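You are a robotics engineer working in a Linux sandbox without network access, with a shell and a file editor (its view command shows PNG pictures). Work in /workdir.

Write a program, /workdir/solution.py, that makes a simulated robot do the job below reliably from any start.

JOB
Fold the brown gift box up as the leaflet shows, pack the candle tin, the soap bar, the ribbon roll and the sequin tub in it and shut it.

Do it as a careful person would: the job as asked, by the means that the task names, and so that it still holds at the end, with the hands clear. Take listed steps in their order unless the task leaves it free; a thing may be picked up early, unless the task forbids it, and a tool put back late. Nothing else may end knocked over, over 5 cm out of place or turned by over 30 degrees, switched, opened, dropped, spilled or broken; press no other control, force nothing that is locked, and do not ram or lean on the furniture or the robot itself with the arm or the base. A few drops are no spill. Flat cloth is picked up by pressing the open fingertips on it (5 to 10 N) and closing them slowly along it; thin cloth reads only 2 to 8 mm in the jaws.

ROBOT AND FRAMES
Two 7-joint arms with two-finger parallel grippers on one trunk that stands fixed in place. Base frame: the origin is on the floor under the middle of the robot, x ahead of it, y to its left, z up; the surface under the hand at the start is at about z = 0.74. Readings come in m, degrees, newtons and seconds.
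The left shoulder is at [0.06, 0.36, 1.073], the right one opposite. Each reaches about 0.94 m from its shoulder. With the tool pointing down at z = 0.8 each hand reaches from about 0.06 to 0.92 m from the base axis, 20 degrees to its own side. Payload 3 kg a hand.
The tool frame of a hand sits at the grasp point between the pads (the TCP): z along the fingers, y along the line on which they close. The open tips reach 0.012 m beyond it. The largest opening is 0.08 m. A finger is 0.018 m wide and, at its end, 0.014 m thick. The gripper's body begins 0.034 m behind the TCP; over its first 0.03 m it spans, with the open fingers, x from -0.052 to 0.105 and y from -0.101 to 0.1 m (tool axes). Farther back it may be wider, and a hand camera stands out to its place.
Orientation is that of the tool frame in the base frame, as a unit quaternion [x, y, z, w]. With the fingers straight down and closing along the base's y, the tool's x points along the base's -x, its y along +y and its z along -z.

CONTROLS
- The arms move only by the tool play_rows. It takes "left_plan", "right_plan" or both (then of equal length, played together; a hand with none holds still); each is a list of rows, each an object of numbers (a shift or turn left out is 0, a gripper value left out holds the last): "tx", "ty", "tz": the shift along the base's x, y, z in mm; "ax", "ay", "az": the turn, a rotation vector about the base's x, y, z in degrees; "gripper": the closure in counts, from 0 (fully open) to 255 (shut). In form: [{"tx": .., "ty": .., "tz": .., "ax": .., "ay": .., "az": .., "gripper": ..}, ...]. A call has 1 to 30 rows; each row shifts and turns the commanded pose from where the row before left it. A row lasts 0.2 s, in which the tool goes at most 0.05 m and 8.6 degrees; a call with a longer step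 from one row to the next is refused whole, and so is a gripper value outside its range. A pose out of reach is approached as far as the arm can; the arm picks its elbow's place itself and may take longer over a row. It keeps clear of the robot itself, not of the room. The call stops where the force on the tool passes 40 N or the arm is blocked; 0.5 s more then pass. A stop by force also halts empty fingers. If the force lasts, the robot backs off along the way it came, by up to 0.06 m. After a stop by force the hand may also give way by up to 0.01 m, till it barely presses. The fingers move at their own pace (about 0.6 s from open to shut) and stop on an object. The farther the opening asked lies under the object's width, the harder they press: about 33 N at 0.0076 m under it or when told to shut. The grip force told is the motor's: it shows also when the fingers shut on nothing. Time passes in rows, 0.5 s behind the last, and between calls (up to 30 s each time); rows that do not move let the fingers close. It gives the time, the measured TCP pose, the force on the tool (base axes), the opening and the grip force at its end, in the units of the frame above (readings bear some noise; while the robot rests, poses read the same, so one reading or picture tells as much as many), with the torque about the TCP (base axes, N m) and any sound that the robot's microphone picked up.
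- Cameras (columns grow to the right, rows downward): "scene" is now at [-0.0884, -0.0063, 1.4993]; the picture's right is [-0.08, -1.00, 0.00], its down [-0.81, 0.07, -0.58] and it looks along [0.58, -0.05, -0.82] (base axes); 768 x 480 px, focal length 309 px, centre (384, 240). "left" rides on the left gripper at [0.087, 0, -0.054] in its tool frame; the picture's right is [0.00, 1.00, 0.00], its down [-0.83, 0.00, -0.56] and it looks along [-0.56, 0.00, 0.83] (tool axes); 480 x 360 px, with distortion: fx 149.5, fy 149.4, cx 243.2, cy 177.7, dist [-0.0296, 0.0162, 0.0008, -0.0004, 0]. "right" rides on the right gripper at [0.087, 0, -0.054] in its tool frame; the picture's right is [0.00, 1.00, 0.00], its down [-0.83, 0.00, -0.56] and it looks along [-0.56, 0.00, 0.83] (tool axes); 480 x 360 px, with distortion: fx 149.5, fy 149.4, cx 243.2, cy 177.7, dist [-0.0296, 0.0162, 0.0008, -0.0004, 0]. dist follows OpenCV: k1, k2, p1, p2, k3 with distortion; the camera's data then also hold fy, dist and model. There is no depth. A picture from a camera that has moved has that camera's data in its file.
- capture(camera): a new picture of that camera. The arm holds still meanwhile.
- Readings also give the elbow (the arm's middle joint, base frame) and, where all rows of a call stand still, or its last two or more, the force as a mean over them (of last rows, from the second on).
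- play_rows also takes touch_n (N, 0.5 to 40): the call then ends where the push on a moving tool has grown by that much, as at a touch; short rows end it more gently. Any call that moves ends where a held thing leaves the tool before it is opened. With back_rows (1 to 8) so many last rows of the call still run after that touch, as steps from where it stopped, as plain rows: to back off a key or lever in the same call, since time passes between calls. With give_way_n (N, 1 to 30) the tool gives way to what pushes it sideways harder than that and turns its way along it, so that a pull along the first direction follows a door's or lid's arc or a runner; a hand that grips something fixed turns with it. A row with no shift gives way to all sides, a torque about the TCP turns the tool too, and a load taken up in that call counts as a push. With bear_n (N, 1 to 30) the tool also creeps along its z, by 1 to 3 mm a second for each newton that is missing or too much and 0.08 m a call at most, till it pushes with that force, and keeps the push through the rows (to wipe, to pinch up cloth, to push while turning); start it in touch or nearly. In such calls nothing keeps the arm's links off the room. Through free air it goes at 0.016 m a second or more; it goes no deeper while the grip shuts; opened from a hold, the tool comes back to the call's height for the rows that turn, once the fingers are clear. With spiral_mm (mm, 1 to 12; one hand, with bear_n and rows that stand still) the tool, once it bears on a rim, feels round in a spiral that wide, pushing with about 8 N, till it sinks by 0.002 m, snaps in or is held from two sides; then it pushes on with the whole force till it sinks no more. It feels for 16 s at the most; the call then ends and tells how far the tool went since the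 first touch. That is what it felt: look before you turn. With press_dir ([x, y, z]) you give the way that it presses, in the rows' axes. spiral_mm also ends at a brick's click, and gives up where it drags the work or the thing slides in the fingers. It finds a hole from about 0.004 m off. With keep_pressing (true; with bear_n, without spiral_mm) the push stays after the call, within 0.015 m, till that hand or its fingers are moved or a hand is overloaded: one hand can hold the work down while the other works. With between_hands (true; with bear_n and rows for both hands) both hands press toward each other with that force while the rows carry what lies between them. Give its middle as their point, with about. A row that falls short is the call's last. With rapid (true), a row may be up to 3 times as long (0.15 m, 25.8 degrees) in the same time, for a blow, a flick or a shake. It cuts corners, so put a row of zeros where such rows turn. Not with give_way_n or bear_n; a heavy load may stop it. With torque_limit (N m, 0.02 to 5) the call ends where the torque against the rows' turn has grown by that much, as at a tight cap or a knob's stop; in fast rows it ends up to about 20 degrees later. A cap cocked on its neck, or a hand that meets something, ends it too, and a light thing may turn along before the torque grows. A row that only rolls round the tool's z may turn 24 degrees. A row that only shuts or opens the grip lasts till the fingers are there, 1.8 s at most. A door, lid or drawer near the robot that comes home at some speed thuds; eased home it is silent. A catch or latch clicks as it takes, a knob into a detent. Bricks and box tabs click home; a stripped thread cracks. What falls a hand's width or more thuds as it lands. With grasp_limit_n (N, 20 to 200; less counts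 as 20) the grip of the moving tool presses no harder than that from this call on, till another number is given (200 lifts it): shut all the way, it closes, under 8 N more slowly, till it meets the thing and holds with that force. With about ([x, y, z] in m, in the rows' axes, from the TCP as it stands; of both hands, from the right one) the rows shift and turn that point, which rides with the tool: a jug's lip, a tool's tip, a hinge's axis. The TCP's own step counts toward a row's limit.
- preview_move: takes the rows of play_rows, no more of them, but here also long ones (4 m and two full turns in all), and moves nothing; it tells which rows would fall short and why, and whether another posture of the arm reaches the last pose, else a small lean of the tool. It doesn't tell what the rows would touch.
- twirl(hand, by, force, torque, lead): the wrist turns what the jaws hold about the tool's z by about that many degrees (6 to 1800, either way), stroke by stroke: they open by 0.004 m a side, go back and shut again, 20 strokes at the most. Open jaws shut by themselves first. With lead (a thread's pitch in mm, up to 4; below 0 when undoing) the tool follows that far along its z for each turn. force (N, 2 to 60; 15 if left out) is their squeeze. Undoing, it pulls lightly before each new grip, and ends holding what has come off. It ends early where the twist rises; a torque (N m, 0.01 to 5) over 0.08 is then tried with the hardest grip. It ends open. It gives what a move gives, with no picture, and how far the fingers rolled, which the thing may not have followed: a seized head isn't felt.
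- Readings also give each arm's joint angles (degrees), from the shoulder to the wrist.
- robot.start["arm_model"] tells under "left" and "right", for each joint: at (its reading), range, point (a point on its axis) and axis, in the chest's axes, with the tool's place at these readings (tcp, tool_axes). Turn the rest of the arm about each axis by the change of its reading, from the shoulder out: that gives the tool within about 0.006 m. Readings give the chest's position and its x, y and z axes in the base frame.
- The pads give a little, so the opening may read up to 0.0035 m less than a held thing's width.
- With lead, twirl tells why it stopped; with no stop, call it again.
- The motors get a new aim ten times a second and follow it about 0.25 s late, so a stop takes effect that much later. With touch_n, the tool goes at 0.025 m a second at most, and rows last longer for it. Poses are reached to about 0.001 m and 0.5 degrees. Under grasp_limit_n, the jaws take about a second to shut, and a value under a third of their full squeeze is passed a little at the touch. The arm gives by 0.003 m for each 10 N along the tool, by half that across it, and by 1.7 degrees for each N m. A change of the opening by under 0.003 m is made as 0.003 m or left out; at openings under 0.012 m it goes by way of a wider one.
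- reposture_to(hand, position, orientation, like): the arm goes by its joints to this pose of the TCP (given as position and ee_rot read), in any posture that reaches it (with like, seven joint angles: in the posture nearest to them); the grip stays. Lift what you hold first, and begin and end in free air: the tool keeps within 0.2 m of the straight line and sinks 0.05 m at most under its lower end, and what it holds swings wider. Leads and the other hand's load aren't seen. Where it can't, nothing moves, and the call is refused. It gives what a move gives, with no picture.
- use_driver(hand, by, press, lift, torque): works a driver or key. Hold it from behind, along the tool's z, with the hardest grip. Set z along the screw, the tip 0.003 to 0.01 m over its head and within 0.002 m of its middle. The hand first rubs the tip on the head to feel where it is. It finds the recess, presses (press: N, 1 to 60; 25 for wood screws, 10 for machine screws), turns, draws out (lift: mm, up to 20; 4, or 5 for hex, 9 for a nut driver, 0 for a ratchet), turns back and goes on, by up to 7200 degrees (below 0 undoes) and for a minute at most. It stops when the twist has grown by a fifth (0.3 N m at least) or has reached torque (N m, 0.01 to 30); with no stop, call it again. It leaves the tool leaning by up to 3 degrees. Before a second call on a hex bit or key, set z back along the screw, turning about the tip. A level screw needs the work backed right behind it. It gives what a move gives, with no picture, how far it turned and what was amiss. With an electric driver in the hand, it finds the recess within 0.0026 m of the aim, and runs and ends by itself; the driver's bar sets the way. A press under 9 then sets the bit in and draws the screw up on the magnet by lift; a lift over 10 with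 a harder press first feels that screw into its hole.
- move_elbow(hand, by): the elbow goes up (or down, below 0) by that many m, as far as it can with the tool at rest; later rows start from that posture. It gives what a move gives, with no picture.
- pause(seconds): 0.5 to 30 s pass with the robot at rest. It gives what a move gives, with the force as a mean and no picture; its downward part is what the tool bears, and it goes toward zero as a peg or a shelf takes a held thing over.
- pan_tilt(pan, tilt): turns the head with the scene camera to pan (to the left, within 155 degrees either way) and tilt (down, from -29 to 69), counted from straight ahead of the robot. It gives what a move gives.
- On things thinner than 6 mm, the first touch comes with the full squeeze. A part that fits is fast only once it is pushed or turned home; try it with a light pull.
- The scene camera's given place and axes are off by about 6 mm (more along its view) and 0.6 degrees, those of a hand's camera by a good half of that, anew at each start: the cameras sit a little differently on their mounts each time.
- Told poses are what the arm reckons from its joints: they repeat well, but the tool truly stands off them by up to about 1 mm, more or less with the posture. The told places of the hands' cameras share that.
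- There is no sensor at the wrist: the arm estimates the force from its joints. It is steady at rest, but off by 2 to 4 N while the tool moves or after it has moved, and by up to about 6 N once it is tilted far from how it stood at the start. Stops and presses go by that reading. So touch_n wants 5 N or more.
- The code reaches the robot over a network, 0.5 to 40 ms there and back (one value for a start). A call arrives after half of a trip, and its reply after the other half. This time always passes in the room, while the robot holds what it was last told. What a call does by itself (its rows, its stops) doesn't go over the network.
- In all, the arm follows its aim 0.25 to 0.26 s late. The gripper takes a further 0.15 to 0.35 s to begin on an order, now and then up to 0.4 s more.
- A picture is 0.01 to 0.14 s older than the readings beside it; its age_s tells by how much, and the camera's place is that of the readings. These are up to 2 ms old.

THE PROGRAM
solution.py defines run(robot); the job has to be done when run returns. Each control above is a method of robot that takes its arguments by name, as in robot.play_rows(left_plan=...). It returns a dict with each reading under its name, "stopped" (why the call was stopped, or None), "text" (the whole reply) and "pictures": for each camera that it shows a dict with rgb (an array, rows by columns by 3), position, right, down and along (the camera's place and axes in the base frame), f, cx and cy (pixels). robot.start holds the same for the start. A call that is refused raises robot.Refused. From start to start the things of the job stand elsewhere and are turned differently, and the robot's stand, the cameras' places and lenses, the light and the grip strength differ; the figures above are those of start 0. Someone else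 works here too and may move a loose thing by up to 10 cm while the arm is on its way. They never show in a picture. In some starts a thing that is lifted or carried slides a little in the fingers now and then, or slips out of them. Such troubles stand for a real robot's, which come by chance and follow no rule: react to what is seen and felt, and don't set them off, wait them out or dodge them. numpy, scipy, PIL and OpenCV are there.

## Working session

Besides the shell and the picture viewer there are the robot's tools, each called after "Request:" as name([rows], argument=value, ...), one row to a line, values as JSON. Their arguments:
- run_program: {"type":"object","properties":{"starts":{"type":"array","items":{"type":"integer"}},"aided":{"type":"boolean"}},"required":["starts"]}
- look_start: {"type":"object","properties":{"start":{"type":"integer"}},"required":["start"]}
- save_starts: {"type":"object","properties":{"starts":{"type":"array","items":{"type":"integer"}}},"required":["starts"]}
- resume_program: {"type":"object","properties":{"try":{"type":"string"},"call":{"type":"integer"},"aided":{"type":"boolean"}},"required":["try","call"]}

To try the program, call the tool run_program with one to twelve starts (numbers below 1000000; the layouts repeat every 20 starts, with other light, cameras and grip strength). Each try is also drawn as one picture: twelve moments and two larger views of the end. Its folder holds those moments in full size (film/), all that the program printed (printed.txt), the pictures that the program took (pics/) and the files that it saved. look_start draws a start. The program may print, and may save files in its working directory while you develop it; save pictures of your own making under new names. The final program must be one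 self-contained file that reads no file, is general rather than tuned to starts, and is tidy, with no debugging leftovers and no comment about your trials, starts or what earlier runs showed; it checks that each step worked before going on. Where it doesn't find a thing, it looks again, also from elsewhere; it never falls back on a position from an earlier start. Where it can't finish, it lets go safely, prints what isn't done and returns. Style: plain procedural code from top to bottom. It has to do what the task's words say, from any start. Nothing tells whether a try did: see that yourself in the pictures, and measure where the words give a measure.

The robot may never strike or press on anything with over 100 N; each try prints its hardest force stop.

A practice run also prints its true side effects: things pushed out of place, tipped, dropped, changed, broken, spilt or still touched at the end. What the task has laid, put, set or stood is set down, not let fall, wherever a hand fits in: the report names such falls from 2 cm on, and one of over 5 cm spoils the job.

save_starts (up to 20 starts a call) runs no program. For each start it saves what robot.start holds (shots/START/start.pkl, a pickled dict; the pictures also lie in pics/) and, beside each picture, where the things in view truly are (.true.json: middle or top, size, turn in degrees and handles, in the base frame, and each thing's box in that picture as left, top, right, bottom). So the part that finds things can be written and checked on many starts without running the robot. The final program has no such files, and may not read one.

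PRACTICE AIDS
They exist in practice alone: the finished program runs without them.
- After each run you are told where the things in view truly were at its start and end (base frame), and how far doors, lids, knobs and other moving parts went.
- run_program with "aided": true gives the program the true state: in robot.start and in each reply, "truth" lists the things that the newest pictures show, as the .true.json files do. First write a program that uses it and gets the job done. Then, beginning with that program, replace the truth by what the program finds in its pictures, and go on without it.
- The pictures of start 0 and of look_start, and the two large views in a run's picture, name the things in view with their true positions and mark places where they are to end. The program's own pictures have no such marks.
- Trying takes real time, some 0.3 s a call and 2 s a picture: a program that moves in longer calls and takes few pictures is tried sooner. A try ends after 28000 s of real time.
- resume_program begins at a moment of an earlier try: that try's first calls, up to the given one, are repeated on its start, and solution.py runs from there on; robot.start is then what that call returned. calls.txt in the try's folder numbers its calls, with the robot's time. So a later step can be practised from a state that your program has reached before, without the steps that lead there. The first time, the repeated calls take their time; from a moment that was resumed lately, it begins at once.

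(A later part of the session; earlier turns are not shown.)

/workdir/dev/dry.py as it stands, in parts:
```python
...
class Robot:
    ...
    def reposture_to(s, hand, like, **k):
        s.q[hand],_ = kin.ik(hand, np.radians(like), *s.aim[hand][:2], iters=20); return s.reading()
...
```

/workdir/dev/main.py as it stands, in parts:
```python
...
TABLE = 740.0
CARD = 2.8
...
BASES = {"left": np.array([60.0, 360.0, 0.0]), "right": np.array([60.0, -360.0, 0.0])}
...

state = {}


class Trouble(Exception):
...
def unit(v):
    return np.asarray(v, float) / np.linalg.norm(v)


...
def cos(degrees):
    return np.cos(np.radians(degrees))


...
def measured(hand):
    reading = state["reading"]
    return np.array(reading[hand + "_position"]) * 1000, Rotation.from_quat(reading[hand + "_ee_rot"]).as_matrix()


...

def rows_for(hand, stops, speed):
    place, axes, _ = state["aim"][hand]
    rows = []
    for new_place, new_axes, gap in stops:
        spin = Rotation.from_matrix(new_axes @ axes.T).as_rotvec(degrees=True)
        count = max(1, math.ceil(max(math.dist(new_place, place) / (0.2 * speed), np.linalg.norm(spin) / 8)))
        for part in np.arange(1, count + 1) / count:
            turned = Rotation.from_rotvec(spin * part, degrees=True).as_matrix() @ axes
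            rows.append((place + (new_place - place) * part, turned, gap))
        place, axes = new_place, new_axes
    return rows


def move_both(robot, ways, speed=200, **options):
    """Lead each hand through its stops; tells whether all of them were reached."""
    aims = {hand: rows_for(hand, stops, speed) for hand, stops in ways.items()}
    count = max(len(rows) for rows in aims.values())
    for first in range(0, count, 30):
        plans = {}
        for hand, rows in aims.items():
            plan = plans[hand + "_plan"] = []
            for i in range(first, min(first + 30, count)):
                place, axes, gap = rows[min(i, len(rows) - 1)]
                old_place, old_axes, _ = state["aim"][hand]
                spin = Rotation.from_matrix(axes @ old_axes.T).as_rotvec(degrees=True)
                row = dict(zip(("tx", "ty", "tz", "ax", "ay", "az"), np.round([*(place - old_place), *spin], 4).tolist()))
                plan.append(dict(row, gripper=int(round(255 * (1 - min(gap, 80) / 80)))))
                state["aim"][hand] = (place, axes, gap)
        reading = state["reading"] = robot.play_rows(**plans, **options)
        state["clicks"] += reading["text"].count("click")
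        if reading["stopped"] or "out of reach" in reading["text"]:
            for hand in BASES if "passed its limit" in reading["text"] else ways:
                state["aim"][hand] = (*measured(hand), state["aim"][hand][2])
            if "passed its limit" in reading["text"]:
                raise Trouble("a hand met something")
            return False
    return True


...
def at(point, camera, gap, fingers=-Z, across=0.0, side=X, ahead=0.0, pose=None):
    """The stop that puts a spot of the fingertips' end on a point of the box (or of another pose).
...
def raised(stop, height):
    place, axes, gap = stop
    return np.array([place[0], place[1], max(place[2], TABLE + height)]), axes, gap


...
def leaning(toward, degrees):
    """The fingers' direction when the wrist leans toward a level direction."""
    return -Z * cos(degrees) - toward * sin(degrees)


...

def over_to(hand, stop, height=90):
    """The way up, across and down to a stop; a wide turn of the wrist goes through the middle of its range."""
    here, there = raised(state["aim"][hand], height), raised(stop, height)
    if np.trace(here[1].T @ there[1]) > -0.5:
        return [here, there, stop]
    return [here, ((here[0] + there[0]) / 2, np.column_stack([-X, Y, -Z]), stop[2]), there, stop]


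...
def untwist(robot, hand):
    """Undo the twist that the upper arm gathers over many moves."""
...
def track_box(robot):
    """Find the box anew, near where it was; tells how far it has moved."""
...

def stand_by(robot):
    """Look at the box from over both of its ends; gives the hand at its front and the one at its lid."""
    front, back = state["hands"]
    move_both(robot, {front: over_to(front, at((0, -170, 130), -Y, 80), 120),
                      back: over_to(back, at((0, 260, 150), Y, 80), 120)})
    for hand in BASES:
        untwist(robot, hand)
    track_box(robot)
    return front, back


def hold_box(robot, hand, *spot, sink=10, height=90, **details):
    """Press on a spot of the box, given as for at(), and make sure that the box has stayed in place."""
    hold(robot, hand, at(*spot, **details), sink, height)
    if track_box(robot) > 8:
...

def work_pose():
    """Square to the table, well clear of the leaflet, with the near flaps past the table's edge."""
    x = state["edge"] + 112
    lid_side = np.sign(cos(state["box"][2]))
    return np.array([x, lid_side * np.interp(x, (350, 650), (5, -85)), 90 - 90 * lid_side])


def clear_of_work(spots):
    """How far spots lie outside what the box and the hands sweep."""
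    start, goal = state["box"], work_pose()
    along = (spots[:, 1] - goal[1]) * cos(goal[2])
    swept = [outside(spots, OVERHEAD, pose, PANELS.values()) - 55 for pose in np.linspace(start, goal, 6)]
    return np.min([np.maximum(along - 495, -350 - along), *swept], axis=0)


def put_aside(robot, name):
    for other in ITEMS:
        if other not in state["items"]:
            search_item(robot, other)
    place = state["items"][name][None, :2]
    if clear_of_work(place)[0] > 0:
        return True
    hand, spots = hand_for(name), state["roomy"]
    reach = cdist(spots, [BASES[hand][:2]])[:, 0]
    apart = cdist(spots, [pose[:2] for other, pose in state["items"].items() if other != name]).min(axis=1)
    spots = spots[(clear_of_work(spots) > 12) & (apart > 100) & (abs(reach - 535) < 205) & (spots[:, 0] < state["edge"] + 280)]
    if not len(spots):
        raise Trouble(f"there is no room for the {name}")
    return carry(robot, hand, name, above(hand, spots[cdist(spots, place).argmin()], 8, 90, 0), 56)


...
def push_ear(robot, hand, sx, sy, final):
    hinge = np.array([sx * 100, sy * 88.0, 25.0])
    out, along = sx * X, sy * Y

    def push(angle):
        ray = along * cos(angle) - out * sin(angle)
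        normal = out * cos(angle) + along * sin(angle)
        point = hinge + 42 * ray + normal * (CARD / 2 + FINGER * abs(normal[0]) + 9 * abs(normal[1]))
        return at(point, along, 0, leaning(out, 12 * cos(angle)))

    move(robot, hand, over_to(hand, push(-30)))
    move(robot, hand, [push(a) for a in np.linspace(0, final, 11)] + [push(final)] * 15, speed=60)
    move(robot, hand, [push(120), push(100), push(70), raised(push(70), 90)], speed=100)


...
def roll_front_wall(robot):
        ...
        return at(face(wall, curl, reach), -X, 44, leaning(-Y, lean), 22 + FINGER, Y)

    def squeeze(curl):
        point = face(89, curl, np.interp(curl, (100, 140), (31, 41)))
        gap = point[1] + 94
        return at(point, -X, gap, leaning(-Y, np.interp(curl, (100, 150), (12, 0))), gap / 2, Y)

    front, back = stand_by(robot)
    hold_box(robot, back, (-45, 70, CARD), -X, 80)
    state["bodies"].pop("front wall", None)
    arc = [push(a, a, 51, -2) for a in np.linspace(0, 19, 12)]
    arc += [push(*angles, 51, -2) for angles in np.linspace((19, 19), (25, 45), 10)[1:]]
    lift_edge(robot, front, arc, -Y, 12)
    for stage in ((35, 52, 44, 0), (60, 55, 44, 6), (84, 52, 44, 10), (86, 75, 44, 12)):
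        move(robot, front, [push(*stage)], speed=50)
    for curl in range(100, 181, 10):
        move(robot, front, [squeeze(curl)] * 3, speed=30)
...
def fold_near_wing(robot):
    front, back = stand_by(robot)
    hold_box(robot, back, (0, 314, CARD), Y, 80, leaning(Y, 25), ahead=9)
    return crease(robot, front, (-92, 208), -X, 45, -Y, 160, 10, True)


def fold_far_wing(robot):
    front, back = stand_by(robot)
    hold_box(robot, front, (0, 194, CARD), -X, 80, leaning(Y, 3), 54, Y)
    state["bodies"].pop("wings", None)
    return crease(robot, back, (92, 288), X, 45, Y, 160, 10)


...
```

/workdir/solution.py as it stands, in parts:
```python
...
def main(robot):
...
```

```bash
            reason = "its check failed"
        except (Trouble, robot.Refused) as trouble:
            reason = str(trouble)
        state["aim"] = {hand: (*measured(hand), state["aim"][hand][2]) for hand in BASES}
        for hand in BASES:
            let_go(robot, hand)
    return reason


def run(robot):
    state.update(reading=robot.start, clicks=0, edge=0, pink={}, mount={}, items={}, slots=[], bodies=dict(PANELS))
    state["aim"] = {hand: (*measured(hand), opening(hand)) for hand in BASES}
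    for number, (words, *step) in enumerate(STEPS):
        reason = attempt(robot, *step)
        if reason:
            print(f"Could not {words}: {reason}. Not done:", "; ".join(rest[0] for rest in STEPS[number:]))
            return
    print("The box is folded, packed and shut.")
E
cat > dev/dbg.py <<'E'

import pickle, sys, base64, copy, zlib
np.set_printoptions(suppress=True, precision=1, linewidth=200)
_LOG = open('log.txt', 'w'); _REC = open('rec.pkl', 'wb')
def log(*a):
    _LOG.write(' '.join(str(x) for x in a)+'\n'); _LOG.flush()
SHORT = {'left side':'Ls','right side':'Rs','left front ear':'Lfe','right front ear':'Rfe','left back ear':'Lbe','right back ear':'Rbe','front wall':'fw','wall top':'top','inner wall':'in','back wall':'bw','lid':'lid','lid flap':'flap','left lid wing':'Lw','right lid wing':'Rw'}
D = dict(truth=[], n=0, last={}, fails=0, maxfails=1, until=99, first=0)
def tr():
    return {t['name'].replace('brown gift box', '').strip(): t for t in D['truth']}
def true_pose():
    T = tr()
    M = {'front wall': (0,-91.8), 'back wall': (0,91.4), 'left side': (-96.5,0), 'right side': (96.5,0)}
    flat = lambda *n: all(k in T and abs(T[k]['now'])<3 for k in n)
    if flat('front wall'): M['wall top'] = (0,-144.9)
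    if flat('back wall'): M['lid'] = (0,144.4)
    if flat('back wall','lid'): M['lid flap'] = (0,317.2); M['left lid wing'] = (-92,231); M['right lid wing'] = (92,231)
    A = [M[k] for k in M if k in T]; B = [T[k]['pivot'][:2] for k in M if k in T]
    if '' in T: A.append((0,0)); B.append(T['']['centre'][:2])
    if len(A) < 2: return None
    A = np.array(A)@[1,1j]; B = np.array(B)@[1,1j]*1000
    w = np.sum((B-B.mean())*np.conj(A-A.mean())); w /= abs(w)
    o = B.mean()-w*A.mean()
    return np.array([o.real, o.imag, (np.degrees(np.angle(w))+90)%360-90])
def angles():
    return {SHORT[k]: t['now'] for k, t in tr().items() if 'now' in t}
def fmt(v): return '[' + ' '.join(f'{x:.1f}' for x in v) + ']'
def watch(r, plans):
    W = dict(c=(999,'',''), j=(999,''), e=0)
    q = {h: np.radians(r[h+'_joint angles']) for h in BASES}
    P = {h: list(fk(h, q[h])) for h in plans}
    for i in range(max(map(len, plans.values()))):
        for h, rows in plans.items():
            P[h][0] = P[h][0] + [rows[i][k] for k in ('tx','ty','tz')]
            P[h][1] = Rotation.from_rotvec([rows[i][k] for k in ('ax','ay','az')], degrees=True).as_matrix() @ P[h][1]
            q[h], e = ik(h, q[h], *P[h]); W['e'] = max(W['e'], e)
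            m = np.degrees(np.minimum(q[h]-LIM[:,0], LIM[:,1]-q[h]))
            if m.min() < W['j'][0]: W['j'] = (m.min(), h[0]+str(m.argmin()+1))
        W['c'] = min(W['c'], clearance(q['left'], q['right']))
    return (' CLR %.0f %s %s' % W['c'] if W['c'][0] < 25 else '') + (' LIM %.0f %s' % W['j'] if W['j'][0] < 8 else '') + (' IKERR %.0f' % W['e'] if W['e'] > 2 else '')
def where():
    f = sys._getframe(2); names = []
    while f and f.f_code.co_name not in ('attempt', 'run', 'logged'):
        if f.f_code.co_name not in ('move', 'move_both', '<listcomp>', 'call'): names.append(f.f_code.co_name)
        f = f.f_back
    return '/'.join(names[::-1][-2:])
class Proxy:
    def __init__(s, robot): s.robot = robot; s.Refused = robot.Refused; s.start = robot.start
    def __getattr__(s, name):
        def call(**k):
            plans = {h: k[h+'_plan'] for h in BASES if h+'_plan' in k}
            w = watch(state['reading'], plans) if plans else ''
            try: r = getattr(s.robot, name)(**k)
            except s.Refused as e:
                log('  !! REFUSED', name, e); raise
            D['n'] += 1
            if 'truth' in r: D['truth'] = (D['truth'] if name == 'capture' and D.get('prev') == 'capture' else []) + r['truth']
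            D['prev'] = name
            if name == 'capture':
                pickle.dump(dict(n=D['n'], kind='capture', camera=k['camera'], truth=r.get('truth'), where=where(), state={a: b for a, b in state.items() if a in ('pink','mount','box','edge','bodies','items')}), _REC); _REC.flush()
                return r
            line = f"{D['n']} {where()} t={r['time']:.0f}"
            o, F = frame_of(state.get('box', (0,0,0)))
            for h in plans:
                line += f" {h[0]} {fmt(F.T@(1000*np.array(r[h+'_position'])-o))} F{fmt(F.T@r[h+'_force'])} w={r[h+'_gripper_width']*1000:.1f}"
            if 'hand' in k: line += f" {k['hand']} {fmt(state['reading'][k['hand']+'_joint angles'])} -> {fmt(r[k['hand']+'_joint angles'])} {fmt(1000*np.array(r[k['hand']+'_position'])-state['aim'][k['hand']][0])}"
            for a, v in sorted(angles().items()):
                if abs(v-D['last'].get(a, 0)) > 1.4: line += f' {a}={v:.0f}'; D['last'][a] = v
            tp = true_pose()
            if tp is not None and 'box' in state and np.any(abs(tp-D['last'].get('pose', 0)) > (2,2,1)):
                line += f" box{fmt(tp-state['box'])}"; D['last']['pose'] = tp
            if tr().get('', {}).get('tilt', 0) > 1: line += f" tilt={tr()['']['tilt']}"
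            for n in ITEMS:
                if n in tr():
                    c = np.array(tr()[n]['centre'])*1000
                    if np.linalg.norm(c-D['last'].get(n, c)) > 2: line += f" {n[:4]}{fmt(F.T@(c-o))}/{tr()[n]['tilt']}"
                    D['last'][n] = c
            log(line + w)
            extra = [l for l in r['text'].split('\n') if not l.startswith(('time','left_','right_','chest','head','left joints','right joints','taken','stops so far'))]
            if extra: log('  !!', extra)
            return r
        return call
_track, _spot, _attempt, _run = track_box, spot_item, attempt, run
def track_box(robot):
    d = _track(robot); tp = true_pose()
    log(f"  track moved {d:.1f} pose {fmt(state['box'])}" + (f" err {fmt(state['box']-tp)}" if tp is not None else ''), *[f'{a}={v:.0f}' for a, v in sorted(angles().items()) if abs(v) > 2.5 and abs(v-90) > 1.5])
    return d
def spot_item(pictures, name):
    ok = _spot(pictures, name); s = f'  spot {name} {ok}'
    if ok: s += f" {fmt(state['items'][name])}"
    if ok and name in tr():
        e = state['items'][name] - [*np.array(tr()[name]['centre'][:2])*1000, tr()[name]['yaw']]; e[2] = (e[2]+90)%180-90
        s += f" err {fmt(e[:2+(name=='soap bar')])}"
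    log(s); return ok
class Enough(BaseException): pass
def attempt(robot, step, *details):
    k = [i for i, s in enumerate(STEPS) if (s[1].__name__, s[2:]) == (step.__name__, details)][0]
    if k < D['first']: return None
    if k > D['until']: raise Enough
    if k == D['first'] and 'saved' in D:
        state.update(pickle.loads(zlib.decompress(base64.b64decode(D['saved']))))
    pickle.dump(dict(n=D['n'], kind='step', k=k, state=dict(state, reading={a: b for a, b in state['reading'].items() if a not in ('pictures',)})), _REC); _REC.flush()
    def logged(robot, *details):
        if D['fails'] >= D['maxfails']: raise Enough
        log(f'== {k}', step.__name__, *details)
        try: ok = step(robot, *details) or D.get('dry')
        except (Trouble, robot.Refused) as e:
            log('== TROUBLE', e); D['fails'] += 1; raise
        if not ok: log('== FAILED'); D['fails'] += 1
        return ok
    return _attempt(robot, logged, *details)
def run(robot):
    robot = Proxy(robot); D['truth'] = robot.start.get('truth', [])
    if 'saved' in D: robot.start = pickle.loads(zlib.decompress(base64.b64decode(D['saved'])))['reading']
    try: _run(robot)
    except Enough: pass
    if not D.get('dry'):
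        for c in ('left', 'right', 'scene'): robot.capture(camera=c)
    log('== end', angles())
E
cat > dev/build.py <<'E'
"""build.py [until=K] [maxfails=N] [resume=TRY:STEP]"""
import sys, pickle, base64, zlib; sys.path.insert(0,'/workdir/dev')
from kin import load_rec
s = ''.join(open(f'/workdir/dev/{n}.py').read() for n in ('main','kin','dbg'))
for a in sys.argv[1:]:
    k, v = a.split('=')
    if k == 'resume':
        t, step = v.split(':'); r = [r for r in load_rec(f'/workdir/runs/{t}/rec.pkl') if r['kind']=='step' and r['k']==int(step)][0]
        s += f"D.update(first={step}, n={r['n']}, saved={base64.b64encode(zlib.compress(pickle.dumps(r['state'])))!r})\n"; print('resume', t, 'call', r['n'])
    else: s += f"D[{k!r}] = {v}\n"
open('/workdir/solution.py','w').write(s)
E
cat > dev/dry.py <<'E'
import sys, os, json, pickle, numpy as np
sys.path.insert(0,'/workdir/dev')
import kin
from scipy.spatial.transform import Rotation
L = pickle.load(open('/workdir/dev/layouts.pkl','rb'))
EDGE = {0:238,2:338,4:238,6:238,7:538,10:338,14:488,15:342,16:238,17:238}
class Robot:
    class Refused(Exception): pass
    def __init__(s, n):
        s.start = pickle.load(open(f'/workdir/shots/{n}/start.pkl','rb'))
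        s.q = {h: np.radians(s.start[h+'_joint angles']) for h in ('left','right')}
        s.aim = {h: [np.array(s.start[h+'_position'])*1000, Rotation.from_quat(s.start[h+'_ee_rot']).as_matrix(), 80] for h in s.q}; s.t = 0
    def reading(s):
        r = dict(stopped=None, text='time click', time=round(s.t,1), pictures={})
        for h in s.q:
            p,R = kin.fk(h,s.q[h])
            r.update({h+'_position':p/1000, h+'_ee_rot':Rotation.from_matrix(R).as_quat(), h+'_force':[0,0,0], h+'_gripper_width':s.aim[h][2]/1000, h+'_joint angles':np.degrees(s.q[h])})
        return r
    def play_rows(s, left_plan=None, right_plan=None, **k):
        for h,plan in (('left',left_plan),('right',right_plan)):
            for row in plan or []:
                a = s.aim[h]; a[0] = a[0]+[row.get(k,0) for k in ('tx','ty','tz')]
                a[1] = Rotation.from_rotvec([row.get(k,0) for k in ('ax','ay','az')],degrees=True).as_matrix()@a[1]
                a[2] = 80*(1-row['gripper']/255)
                if a[2] == 0:
                    f = sys._getframe()
                    while f:
                        if f.f_code.co_name == 'carry': a[2] = g['ITEMS'][f.f_locals['name']]['width']
                        if f.f_code.co_name == 'raise_back_wall': a[2] = 3
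                        if f.f_code.co_name == 'roll_front_wall': a[2] = 9
                        f = f.f_back
                s.q[h],_ = kin.ik(h,s.q[h],a[0],a[1])
        s.t += 0.5+0.2*len(left_plan or right_plan); return s.reading()
    def reposture_to(s, hand, like, **k):
        s.q[hand],_ = kin.ik(hand, np.radians(like), *s.aim[hand][:2], iters=20); return s.reading()
    def capture(s, camera): return s.start
os.makedirs(f'/tmp/dry{os.getpid()}',exist_ok=True); os.chdir(f'/tmp/dry{os.getpid()}')
for n in map(int, sys.argv[1:]):
    g = {}; exec(compile(''.join(open(f'/workdir/dev/{m}.py').read() for m in ('main','kin','dbg')),'solution.py','exec'), g)
    T = L[n]['things']; pose = lambda k: np.array([T[k]['centre'][0]*1000, T[k]['centre'][1]*1000, (T[k]['yaw']+90)%360-90]); st = g['state']
    def spot(p, name): st['items'].setdefault(name, pose(name)); return True
    real_map = g['map_table']
    def map_table(p, scene):
        real_map([scene], scene); st['edge'] = EDGE.get(n, L[n]['edge'][0])
    cache = {}; cap = g['capture']
    g.update(track_box=lambda r: 0, spot_item=spot, map_table=map_table, search_box=lambda *a: pose('brown gift box'), fit_box=lambda *a: (pose('brown gift box'), 9999), capture=lambda r, c: cache.get(c) or cache.setdefault(c, cap(r, c)), lid_is_shut=lambda *a: True)
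    sb = g['stand_by']
    def stand_by(r, *a, **k):
        f = sys._getframe(1)
        if f.f_code.co_name == 'slide_box' and 'poses' in f.f_locals: st['box'] = f.f_locals['goal']
        return sb(r, *a, **k)
    g['stand_by'] = stand_by; g['D']['dry'] = True
    R = Robot(n); g['run'](R)
    print('#### start', n, 'edge', st['edge'], 't', round(R.t), 'calls', g['D']['n']); out = {}
    for l in open('log.txt'):
        if l.startswith('=='): step = l[3:].strip()
        if 'TROUBLE' in l: print(l.strip())
        for w in (' CLR',' LIM',' IKERR'):
            if w in l:
                v = l[l.find(w):].split(); key = (step, w); val = (float(v[1])*(-1 if w==' IKERR' else 1), ' '.join(v[:{' CLR':4,' LIM':3,' IKERR':2}[w]]), ' '.join(l.split()[:2]))
                out[key] = min(out.get(key, val), val)
    for (step, w), v in out.items(): print('  ', step, '|', v[1], '|', v[2])
    os.system(f'cp log.txt /tmp/drylog{n}.txt')
E
time (python3 dev/dry.py 0 8 > /tmp/d1.txt 2>&1 & python3 dev/dry.py 7 2 > /tmp/d2.txt 2>&1; wait); cat /tmp/d1.txt /tmp/d2.txt
```

```text
#### start 0 edge 238 t 24 calls 20
== TROUBLE there is no room for the sequin tub
The box is folded, packed and shut.
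#### start 8 edge 394 t 561 calls 305
   10 fold_back_ears | CLR 5 8.18 8.18 | 142 stand_by/stand_by
   12 fold_far_wing | CLR -2 8.24 8.18 | 179 hold_box/hold
   13 fold_flap | CLR -4 8.19 8.18 | 203 stand_by/stand_by
   14 raise_back_wall | CLR -7 8.18 8.18 | 229 stand_by/stand_by
The box is folded, packed and shut.
#### start 7 edge 538 t 585 calls 314
   9 roll_front_wall | CLR 3 6.3 5.8 | 142 roll_front_wall
   10 fold_back_ears | CLR -39 6.4 8.19 | 159 fold_back_ears/push_ear
   10 fold_back_ears | IKERR 1075 | 163 fold_back_ears/pinch
   10 fold_back_ears | LIM 0 l2 | 157 fold_back_ears/push_ear
   11 fold_near_wing | LIM 0 l2 | 171 stand_by/stand_by
   11 fold_near_wing | IKERR 703 | 171 stand_by/stand_by
   11 fold_near_wing | CLR 19 8.19 8.3 | 182 fold_near_wing/crease
   12 fold_far_wing | LIM 0 l2 | 188 stand_by/stand_by
   12 fold_far_wing | IKERR 1543 | 191 crease/lift_edge
   12 fold_far_wing | CLR -51 5.7 8.0 | 189 hold_box/hold
   13 fold_flap | CLR -79 5.7 8.0 | 216 hold_box/hold
   13 fold_flap | LIM 0 l2 | 214 stand_by/stand_by
   13 fold_flap | IKERR 226 | 217 crease/lift_edge
   14 raise_back_wall | CLR -31 8.11 8.0 | 231 stand_by/stand_by
   14 raise_back_wall | LIM 0 l1 | 237 raise_back_wall/set_jaws
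   14 raise_back_wall | IKERR 1821 | 238 raise_back_wall
   15 pack candle tin | CLR 16 5.8 5.8 | 246 stand_by/stand_by
   15 pack candle tin | LIM 0 l1 | 246 stand_by/stand_by
   15 pack candle tin | IKERR 1644 | 246 stand_by/stand_by
   16 pack soap bar | LIM 0 l1 | 258 stand_by/stand_by
   16 pack soap bar | IKERR 377 | 258 stand_by/stand_by
   17 pack ribbon roll | LIM 0 l1 | 270 stand_by/stand_by
   17 pack ribbon roll | IKERR 1475 | 272 carry/grip
   17 pack ribbon roll | CLR 21 8.3 8.10 | 273 carry/grip
   18 pack sequin tub | LIM 0 l1 | 283 stand_by/stand_by
   18 pack sequin tub | IKERR 698 | 285 carry/grip
   19 shut_lid | LIM 0 l1 | 299 shut_lid
   19 shut_lid | IKERR 488 | 302 shut_lid
The box is folded, packed and shut.
#### start 2 edge 338 t 585 calls 329
   5 slide_box | LIM 6 r4 | 47 stand_by/stand_by
   6 fold_side 1 | CLR 9 5.7 6.4 | 67 crease/lift_edge
   7 fold_side -1 | LIM 7 l4 | 94 fold_side/crease
   8 fold_front_ears | LIM 7 l4 | 107 fold_front_ears/push_ear
   10 fold_back_ears | CLR 5 8.18 8.18 | 165 stand_by/stand_by
   12 fold_far_wing | CLR -2 8.18 8.24 | 202 hold_box/hold
   13 fold_flap | CLR -4 8.18 8.19 | 226 stand_by/stand_by
   14 raise_back_wall | CLR -7 8.18 8.18 | 252 stand_by/stand_by
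real	0m10.811s
user	0m14.915s
sys	0m0.328s
```

```bash
cd /workdir; cat > dev/ed.py <<'E'
import sys
P='/workdir/dev/main.py'
def sub(a,b,path=P):
    s=open(path).read(); assert s.count(a)==1, (s.count(a), a); open(path,'w').write(s.replace(a,b))
def func(name,new,path=P):
    s=open(path).read(); a=s.index(f'\ndef {name}(')+1; b=s.index('\n\n\n',a) if '\n\n\n' in s[a:] else len(s)-1
    open(path,'w').write(s[:a]+new.strip('\n')+s[b:])
E
cat > dev/drys.sh <<'E'
#!/bin/bash
cd /workdir; a=(); b=(); i=0; for n in "$@"; do if ((i++%2)); then b+=($n); else a+=($n); fi; done
OMP_NUM_THREADS=1 python3 dev/dry.py ${a[@]} > /tmp/d1.txt 2>&1 & OMP_NUM_THREADS=1 python3 dev/dry.py ${b[@]} > /tmp/d2.txt 2>&1; wait; cat /tmp/d1.txt /tmp/d2.txt | grep -v "^The box"
E
chmod +x dev/drys.sh
PYTHONPATH=dev python3 - <<'E'
from ed import *
sub('''    spots = spots[(clear_of_work(spots) > 12) & (apart > 100) & (abs(reach - 535) < 205) & (spots[:, 0] < state["edge"] + 280)]
''','''    spots = spots[(clear_of_work(spots) > 12) & (apart > 100) & (reach > 330) & (reach < 740)]
    spots = spots[cdist(spots, state["tall"]).min(axis=1, initial=999) > 130]
''')
func('stand_by','''
def stand_by(robot):
    """Look at the box from over both of its ends; gives the hand at its front and the one at its lid."""
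    front, back = state["hands"]
    ways = {}
    for hand, stop in ((front, at((0, -170, 130), -Y, 80)), (back, at((10, 300, 150), Y, 80))):
        here = raised(state["aim"][hand], 120)
        ways[hand] = [here, (raised(stop, here[0][2] - TABLE)[0], here[1], 80), stop]
    move_both(robot, ways)
    for hand in BASES:
        untwist(robot, hand)
    track_box(robot)
    return front, back
''')
func('work_pose','''
def work_pose():
    """Square to the table, well clear of the leaflet, with the near flaps past the table's edge."""
    x = state["edge"] + np.interp(state["edge"], (450, 540), (112, 101))
    lid_side = np.sign(cos(state["box"][2]))
    return np.array([x, lid_side * np.interp(x, (400, 640), (5, -62)), 90 - 90 * lid_side])
''')
sub("sy * 88.0, 25.0])","sy * 88.0, 36.0])")
sub("return at(point, along, 0, leaning(out, 12 * cos(angle)))","return at(point, along, 0)")
sub("(-45, 70, CARD)","(-45, 105, CARD)")
E
dev/drys.sh 0 7 2 14 8 10
```

```text
#### start 0 edge 238 t 578 calls 317
   4 put_aside sequin tub | LIM 4 l4 | 17 carry/grip
   5 slide_box | LIM 2 l4 | 35 stand_by/stand_by
   6 fold_side 1 | LIM 1 l4 | 37 stand_by/stand_by
   6 fold_side 1 | CLR 18 6.4 5.7 | 47 crease/lift_edge
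   7 fold_side -1 | LIM 0 r1 | 75 crease/pinch
   7 fold_side -1 | IKERR 188 | 75 crease/pinch
   8 fold_front_ears | LIM 0 r4 | 87 fold_front_ears/push_ear
   8 fold_front_ears | IKERR 8 | 87 fold_front_ears/push_ear
   9 roll_front_wall | LIM 1 l4 | 108 hold_box/hold
   10 fold_back_ears | LIM 0 l4 | 154 fold_back_ears/push_ear
   10 fold_back_ears | IKERR 14 | 154 fold_back_ears/push_ear
   11 fold_near_wing | LIM 0 l4 | 167 hold_box/hold
   12 fold_far_wing | LIM 1 l4 | 183 stand_by/stand_by
   12 fold_far_wing | CLR -5 5.8 6.4 | 204 crease/pinch
   13 fold_flap | CLR -15 5.7 6.4 | 208 stand_by/stand_by
   13 fold_flap | LIM 1 l4 | 212 crease/lift_edge
   14 raise_back_wall | CLR -22 8.10 8.18 | 234 stand_by/stand_by
   14 raise_back_wall | LIM 2 l4 | 234 stand_by/stand_by
   15 pack candle tin | LIM 0 r5 | 249 stand_by/stand_by
   15 pack candle tin | IKERR 116 | 249 stand_by/stand_by
   16 pack soap bar | LIM 0 r1 | 264 carry/grip
   16 pack soap bar | IKERR 575 | 263 carry/grip
   16 pack soap bar | CLR -82 5.8 5.7 | 267 pack/carry
   17 pack ribbon roll | LIM 0 r5 | 273 stand_by/stand_by
   17 pack ribbon roll | IKERR 23 | 273 stand_by/stand_by
   17 pack ribbon roll | CLR 6 6.4 6.0 | 279 pack/carry
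   18 pack sequin tub | CLR -21 5.6 4.2 | 293 carry/set_down
   18 pack sequin tub | LIM 0 r3 | 285 stand_by/stand_by
   18 pack sequin tub | IKERR 126 | 285 stand_by/stand_by
   19 shut_lid | CLR 3 5.8 4.2 | 297 stand_by/stand_by
   19 shut_lid | LIM 0 r5 | 316 stand_by/stand_by
   19 shut_lid | IKERR 116 | 316 stand_by/stand_by
#### start 2 edge 338 t 584 calls 319
   5 slide_box | LIM 4 r4 | 37 stand_by/stand_by
   10 fold_back_ears | CLR 6 5.8 5.7 | 159 fold_back_ears/push_ear
   12 fold_far_wing | CLR -26 6.4 5.7 | 202 crease/lift_edge
   13 fold_flap | CLR 1 6.4 5.8 | 217 stand_by/stand_by
   14 raise_back_wall | CLR -22 8.18 8.10 | 242 stand_by/stand_by
   15 pack candle tin | LIM 0 l5 | 257 stand_by/stand_by
   15 pack candle tin | IKERR 39 | 257 stand_by/stand_by
   16 pack soap bar | LIM 0 l5 | 268 stand_by/stand_by
   17 pack ribbon roll | LIM 0 l5 | 279 stand_by/stand_by
   17 pack ribbon roll | IKERR 59 | 284 pack/carry
   18 pack sequin tub | LIM 0 l5 | 290 stand_by/stand_by
   18 pack sequin tub | IKERR 59 | 295 pack/carry
   19 shut_lid | LIM 0 l1 | 313 shut_lid/tuck
   19 shut_lid | IKERR 1713 | 318 stand_by/stand_by
   19 shut_lid | CLR -12 6.0 8.1 | 302 hold_box/hold
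#### start 8 edge 394 t 568 calls 305
   10 fold_back_ears | CLR -12 5.7 5.8 | 146 fold_back_ears/push_ear
   11 fold_near_wing | CLR 7 5.7 5.7 | 161 stand_by/stand_by
   12 fold_far_wing | CLR -44 5.7 6.4 | 188 crease/lift_edge
   13 fold_flap | CLR -19 5.7 6.4 | 224 crease/pinch
   14 raise_back_wall | CLR -21 8.10 8.18 | 228 stand_by/stand_by
   15 pack candle tin | LIM 0 r5 | 245 carry/grip
   15 pack candle tin | IKERR 54 | 243 stand_by/stand_by
   16 pack soap bar | LIM 0 r5 | 255 stand_by/stand_by
   16 pack soap bar | IKERR 40 | 260 pack/carry
   17 pack ribbon roll | LIM 0 r5 | 266 stand_by/stand_by
   17 pack ribbon roll | IKERR 11 | 266 stand_by/stand_by
   18 pack sequin tub | LIM 0 r5 | 277 stand_by/stand_by
   19 shut_lid | LIM 0 r5 | 288 stand_by/stand_by
   19 shut_lid | CLR -35 5.8 5.7 | 289 hold_box/hold
   19 shut_lid | IKERR 1348 | 289 hold_box/hold
#### start 7 edge 538 t 589 calls 313
   10 fold_back_ears | CLR 10 5.7 5.8 | 146 fold_back_ears/push_ear
   11 fold_near_wing | CLR 15 5.7 6.4 | 171 crease/lift_edge
   12 fold_far_wing | CLR -19 5.7 6.4 | 188 crease/lift_edge
   13 fold_flap | CLR 11 5.8 6.4 | 224 crease/pinch
   14 raise_back_wall | CLR -21 8.10 8.18 | 228 stand_by/stand_by
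   15 pack candle tin | LIM 0 r1 | 246 carry/grip
   15 pack candle tin | IKERR 409 | 249 pack/carry
   16 pack soap bar | LIM 0 r1 | 255 stand_by/stand_by
   16 pack soap bar | IKERR 779 | 257 carry/grip
   17 pack ribbon roll | LIM 0 r2 | 267 stand_by/stand_by
   17 pack ribbon roll | IKERR 235 | 267 stand_by/stand_by
   18 pack sequin tub | LIM 0 r3 | 279 stand_by/stand_by
   18 pack sequin tub | IKERR 496 | 280 stand_by/stand_by
   19 shut_lid | CLR -64 5.5 8.1 | 292 stand_by/stand_by
   19 shut_lid | LIM 0 r1 | 292 stand_by/stand_by
   19 shut_lid | IKERR 1325 | 292 stand_by/stand_by
#### start 14 edge 488 t 588 calls 313
   10 fold_back_ears | CLR 19 5.7 5.8 | 147 fold_back_ears/push_ear
   11 fold_near_wing | CLR 21 5.7 6.4 | 172 crease/lift_edge
   12 fold_far_wing | CLR -13 5.7 6.4 | 189 crease/lift_edge
   13 fold_flap | CLR 19 5.8 6.4 | 204 stand_by/stand_by
   14 raise_back_wall | CLR -21 8.10 8.18 | 229 stand_by/stand_by
   15 pack candle tin | LIM 0 r1 | 246 carry/grip
   15 pack candle tin | IKERR 283 | 250 pack/carry
   15 pack candle tin | CLR -35 5.8 6.0 | 250 pack/carry
   16 pack soap bar | LIM 0 r1 | 256 stand_by/stand_by
   16 pack soap bar | IKERR 544 | 258 carry/grip
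   17 pack ribbon roll | LIM 0 r3 | 268 stand_by/stand_by
   17 pack ribbon roll | IKERR 22 | 268 stand_by/stand_by
   18 pack sequin tub | LIM 0 r2 | 280 stand_by/stand_by
   18 pack sequin tub | IKERR 569 | 280 stand_by/stand_by
   19 shut_lid | LIM 0 r1 | 293 stand_by/stand_by
   19 shut_lid | IKERR 458 | 293 stand_by/stand_by
#### start 10 edge 338 t 588 calls 320
   4 put_aside sequin tub | LIM 7 l4 | 27 carry/grip
   12 fold_far_wing | CLR -41 6.4 5.7 | 202 crease/lift_edge
   13 fold_flap | CLR -4 6.4 5.7 | 236 fold_flap/crease
   14 raise_back_wall | CLR -22 8.18 8.10 | 242 stand_by/stand_by
   15 pack candle tin | LIM 0 l5 | 257 stand_by/stand_by
   15 pack candle tin | IKERR 39 | 257 stand_by/stand_by
   16 pack soap bar | LIM 0 l5 | 269 stand_by/stand_by
   17 pack ribbon roll | LIM 0 l5 | 280 stand_by/stand_by
   17 pack ribbon roll | IKERR 74 | 285 pack/carry
   18 pack sequin tub | LIM 0 l5 | 291 stand_by/stand_by
   18 pack sequin tub | IKERR 59 | 296 pack/carry
   19 shut_lid | LIM 0 l1 | 314 shut_lid/tuck
   19 shut_lid | IKERR 1625 | 319 stand_by/stand_by
   19 shut_lid | CLR -66 5.7 5.8 | 319 stand_by/stand_by
```

```bash
cd /workdir; PYTHONPATH=dev python3 - <<'E'
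from ed import *
func('rows_for','''
def in_reach(hand, stop):
    """The stop, leaned just enough if the wrist would else come too near the shoulder or too far from it."""
    place, axes, gap = stop
    away = unit((place - BASES[hand]) * [1, 1, 0])
    for lean in sorted(np.arange(-25, 25, 0.5), key=abs):
        leaned = Rotation.from_rotvec(np.cross(Z, away) * lean, degrees=True).as_matrix() @ axes
        fingers = leaned[:, 2]
        wrist = place - 207 * fingers - 88 * unit(away - fingers * (away @ fingers))
        if 228 < math.dist(wrist, BASES[hand] + 1073 * Z) < 707:
            return place, leaned, gap
    return stop


def rows_for(hand, stops, speed):
    """Stops one row apart; a wide turn of the wrist goes by way of the middle of its range."""
    place, axes, _ = state["aim"][hand]
    rows = []
    for new_place, new_axes, gap in stops:
        legs = [(new_place, new_axes)]
        if np.trace(axes.T @ new_axes) < -0.5:
            legs.insert(0, ((place + new_place) / 2, np.column_stack([-X, Y, -Z])))
        for end_place, end_axes in legs:
            spin = Rotation.from_matrix(end_axes @ axes.T).as_rotvec(degrees=True)
            count = math.ceil(max(1, math.dist(end_place, place) / (0.2 * speed), np.linalg.norm(spin) / 8) - 1e-6)
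            for part in np.arange(1, count + 1) / count:
                turned = Rotation.from_rotvec(spin * part, degrees=True).as_matrix() @ axes
                rows.append((place + (end_place - place) * part, turned, gap))
            place, axes = end_place, end_axes
    return rows
''')
sub('''    aims = {hand: rows_for(hand, stops, speed) for hand, stops in ways.items()}
''','''    aims = {hand: rows_for(hand, [in_reach(hand, row) for row in rows_for(hand, stops, speed)], speed)
            for hand, stops in ways.items()}
''')
func('over_to','''
def over_to(hand, stop, height=90):
    """The way up, across and down to a stop."""
    return [raised(state["aim"][hand], height), raised(stop, height), stop]
''')
func('untwist','''
def set_elbow(robot, hand):
    """Bring the elbow, which wanders over many moves, a little outward, where the wrists have room side by side."""
    place, axes, gap = state["aim"][hand]
    heading = math.degrees(math.atan2((BASES[hand] - place) @ OUTWARD[hand], place[0] - BASES[hand][0]))
    state["reading"] = robot.reposture_to(
        hand=hand, position=(place / 1000).tolist(), orientation=Rotation.from_matrix(axes).as_quat().tolist(),
        like=[heading - J3, J2, J3, 140, -20, 35, -70])
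    state["aim"][hand] = (*measured(hand), gap)
''')
sub("untwist(robot, hand)","set_elbow(robot, hand)")
sub("state = {}\n","state = {}\nimport os; J2, J3 = eval(os.environ.get('JJ', '20,45'))\n")
sub('(450, 540), (112, 101))','(240, 340, 450, 540), (120, 112, 112, 101))')
sub('(400, 640), (5, -62))','(400, 640), (0, -62))')
sub("(-92, 208)","(-92, 194)")
sub("(92, 288)","(92, 292)")
sub('''    ways = {}
    for hand, stop in ((front, at((0, -170, 130), -Y, 80)), (back, at((10, 300, 150), Y, 80))):
        here = raised(state["aim"][hand], 120)
        ways[hand] = [here, (raised(stop, here[0][2] - TABLE)[0], here[1], 80), stop]
    move_both(robot, ways)
''','''    stops = {front: at((0, -170, 130), -Y, 80), back: at((20, 300, 150), Y, 80)}
    move_both(robot, {hand: over_to(hand, (stop[0], state["aim"][hand][1], 80), 120) for hand, stop in stops.items()})
    move_both(robot, {hand: [stop] for hand, stop in stops.items()})
''')
E
for j in 10,20 25,55 35,70; do echo "JJ=$j"; JJ=$j dev/drys.sh 0 7 8 10; done
```

```text
JJ=10,20
#### start 0 edge 238 t 591 calls 355
   4 put_aside sequin tub | LIM 4 l4 | 17 carry/grip
   5 slide_box | LIM 5 l4 | 37 stand_by/stand_by
   6 fold_side 1 | LIM 5 l4 | 41 stand_by/stand_by
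   7 fold_side -1 | LIM 4 r4 | 75 crease/lift_edge
   8 fold_front_ears | LIM 3 r4 | 99 fold_front_ears/push_ear
   9 roll_front_wall | LIM 4 l4 | 123 hold_box/hold
   10 fold_back_ears | LIM 3 l4 | 170 fold_back_ears/push_ear
   11 fold_near_wing | LIM 4 l4 | 186 hold_box/hold
   12 fold_far_wing | LIM 4 l4 | 203 stand_by/stand_by
   12 fold_far_wing | CLR 10 5.8 6.4 | 226 crease/pinch
   13 fold_flap | CLR -21 5.7 6.4 | 230 stand_by/stand_by
   13 fold_flap | LIM 5 l4 | 236 crease/lift_edge
   14 raise_back_wall | CLR -25 5.8 6.4 | 258 stand_by/stand_by
   14 raise_back_wall | LIM 5 l4 | 264 raise_back_wall
   15 pack candle tin | LIM 3 r4 | 280 carry/grip
   16 pack soap bar | LIM 5 l4 | 290 stand_by/stand_by
   17 pack ribbon roll | LIM 5 l4 | 304 stand_by/stand_by
   18 pack sequin tub | LIM 5 l4 | 318 stand_by/stand_by
   19 shut_lid | LIM 0 l6 | 348 shut_lid
   19 shut_lid | IKERR 67 | 353 stand_by/stand_by
#### start 8 edge 394 t 582 calls 354
   12 fold_far_wing | CLR 7 5.7 6.4 | 222 crease/lift_edge
   13 fold_flap | CLR 24 5.8 6.4 | 229 stand_by/stand_by
   14 raise_back_wall | CLR -15 8.10 8.18 | 257 stand_by/stand_by
#### start 7 edge 538 t 585 calls 354
   12 fold_far_wing | CLR 1 5.7 6.4 | 215 crease/lift_edge
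   13 fold_flap | CLR 24 5.8 6.4 | 253 crease/pinch
   14 raise_back_wall | CLR -15 8.10 8.18 | 257 stand_by/stand_by
#### start 10 edge 338 t 601 calls 365
   4 put_aside sequin tub | LIM 7 l4 | 27 carry/grip
   8 fold_front_ears | LIM 8 l4 | 109 fold_front_ears/push_ear
   12 fold_far_wing | CLR 10 6.4 5.7 | 233 crease/lift_edge
   13 fold_flap | CLR 12 6.4 5.8 | 240 stand_by/stand_by
   14 raise_back_wall | CLR -15 8.18 8.10 | 268 stand_by/stand_by
   18 pack sequin tub | LIM 8 l4 | 332 carry/grip
JJ=25,55
#### start 0 edge 238 t 591 calls 355
   4 put_aside sequin tub | LIM 4 l4 | 17 carry/grip
   5 slide_box | LIM 5 l4 | 38 stand_by/stand_by
   6 fold_side 1 | LIM 5 l4 | 41 stand_by/stand_by
   7 fold_side -1 | LIM 4 r4 | 84 fold_side/crease
   8 fold_front_ears | LIM 3 r4 | 99 fold_front_ears/push_ear
   8 fold_front_ears | IKERR 3 | 102 fold_front_ears/push_ear
   9 roll_front_wall | LIM 4 l4 | 123 hold_box/hold
   10 fold_back_ears | LIM 3 l4 | 170 fold_back_ears/push_ear
   11 fold_near_wing | LIM 3 l4 | 186 hold_box/hold
   12 fold_far_wing | LIM 2 l4 | 202 stand_by/stand_by
   12 fold_far_wing | CLR -34 5.7 6.4 | 215 crease/lift_edge
   13 fold_flap | CLR -2 5.8 6.4 | 252 fold_flap/crease
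   13 fold_flap | LIM 4 l4 | 230 stand_by/stand_by
   14 raise_back_wall | CLR -16 8.10 8.18 | 258 stand_by/stand_by
   14 raise_back_wall | LIM 2 l4 | 270 raise_back_wall
   15 pack candle tin | LIM 4 r4 | 280 carry/grip
   16 pack soap bar | LIM 5 l4 | 290 stand_by/stand_by
   17 pack ribbon roll | LIM 5 l4 | 304 stand_by/stand_by
   18 pack sequin tub | LIM 5 l4 | 318 stand_by/stand_by
   19 shut_lid | LIM 4 l4 | 338 shut_lid
#### start 8 edge 394 t 582 calls 354
   14 raise_back_wall | CLR -15 8.10 8.18 | 257 stand_by/stand_by
#### start 7 edge 538 t 585 calls 354
   12 fold_far_wing | CLR 20 5.8 6.4 | 222 crease/lift_edge
   14 raise_back_wall | CLR -15 8.10 8.18 | 257 stand_by/stand_by
#### start 10 edge 338 t 601 calls 365
   4 put_aside sequin tub | LIM 7 l4 | 27 carry/grip
   7 fold_side -1 | CLR -28 6.4 5.6 | 92 crease/lift_edge
   8 fold_front_ears | CLR -12 8.1 5.7 | 99 stand_by/stand_by
   9 roll_front_wall | CLR 8 8.18 5.8 | 129 stand_by/stand_by
   10 fold_back_ears | CLR 19 8.0 5.8 | 177 fold_back_ears/push_ear
   12 fold_far_wing | CLR -24 6.4 5.7 | 225 crease/lift_edge
   13 fold_flap | CLR -36 6.4 5.7 | 264 crease/pinch
   14 raise_back_wall | CLR -22 6.4 5.8 | 268 stand_by/stand_by
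   14 raise_back_wall | LIM 3 r3 | 284 raise_back_wall/open_lid
   16 pack soap bar | LIM 3 r1 | 306 carry/grip
JJ=35,70
#### start 0 edge 238 t 590 calls 351
   4 put_aside sequin tub | LIM 4 l4 | 17 carry/grip
   5 slide_box | LIM 4 r3 | 35 slide_box
   6 fold_side 1 | LIM 0 l2 | 41 stand_by/stand_by
   6 fold_side 1 | IKERR 9 | 47 crease/lift_edge
   6 fold_side 1 | CLR 9 6.4 5.7 | 54 crease/lift_edge
   7 fold_side -1 | LIM 0 l2 | 69 stand_by/stand_by
   7 fold_side -1 | IKERR 36 | 75 crease/lift_edge
   8 fold_front_ears | LIM 0 l2 | 90 stand_by/stand_by
   8 fold_front_ears | IKERR 22 | 100 fold_front_ears/push_ear
   9 roll_front_wall | LIM 0 l2 | 119 stand_by/stand_by
   9 roll_front_wall | IKERR 63 | 125 roll_front_wall/lift_edge
   9 roll_front_wall | CLR 19 6.4 5.7 | 152 roll_front_wall
   10 fold_back_ears | LIM 0 l2 | 156 stand_by/stand_by
   10 fold_back_ears | CLR 8 6.4 5.7 | 167 fold_back_ears/push_ear
   11 fold_near_wing | LIM 0 l2 | 179 stand_by/stand_by
   11 fold_near_wing | IKERR 12 | 194 crease/pinch
   12 fold_far_wing | LIM 0 l2 | 198 stand_by/stand_by
   12 fold_far_wing | IKERR 5 | 202 hold_box/hold
   13 fold_flap | LIM 0 l2 | 232 crease/lift_edge
   13 fold_flap | IKERR 5 | 230 hold_box/hold
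   13 fold_flap | CLR 24 8.10 8.18 | 248 fold_flap/crease
   14 raise_back_wall | CLR -16 8.10 8.18 | 254 stand_by/stand_by
   14 raise_back_wall | LIM 0 l2 | 260 raise_back_wall
   14 raise_back_wall | IKERR 107 | 270 raise_back_wall/open_lid
   15 pack candle tin | LIM 0 r3 | 273 stand_by/stand_by
   16 pack soap bar | LIM 0 l2 | 286 stand_by/stand_by
   16 pack soap bar | IKERR 3 | 292 carry/grip
   17 pack ribbon roll | LIM 0 l2 | 300 stand_by/stand_by
   18 pack sequin tub | LIM 0 l2 | 318 carry/grip
   19 shut_lid | LIM 0 l2 | 334 shut_lid
#### start 8 edge 394 t 582 calls 354
   14 raise_back_wall | CLR -15 8.10 8.18 | 257 stand_by/stand_by
#### start 7 edge 538 t 585 calls 354
   12 fold_far_wing | CLR 23 5.8 6.4 | 222 crease/lift_edge
   14 raise_back_wall | CLR -15 8.10 8.18 | 257 stand_by/stand_by
#### start 10 edge 338 t 601 calls 365
   4 put_aside sequin tub | LIM 7 l4 | 27 carry/grip
   7 fold_side -1 | CLR -61 5.6 5.4 | 93 fold_side/crease
   7 fold_side -1 | LIM 0 l3 | 94 fold_side/crease
   8 fold_front_ears | CLR -1 8.1 5.7 | 99 stand_by/stand_by
   8 fold_front_ears | LIM 8 l4 | 109 fold_front_ears/push_ear
   9 roll_front_wall | CLR 21 8.18 5.8 | 129 stand_by/stand_by
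   10 fold_back_ears | CLR 16 8.0 5.8 | 177 fold_back_ears/push_ear
   12 fold_far_wing | CLR -23 6.4 5.7 | 233 crease/lift_edge
   13 fold_flap | CLR -36 6.4 5.7 | 264 crease/pinch
   14 raise_back_wall | CLR -15 8.18 8.10 | 268 stand_by/stand_by
   16 pack soap bar | LIM 6 r1 | 306 carry/grip
```

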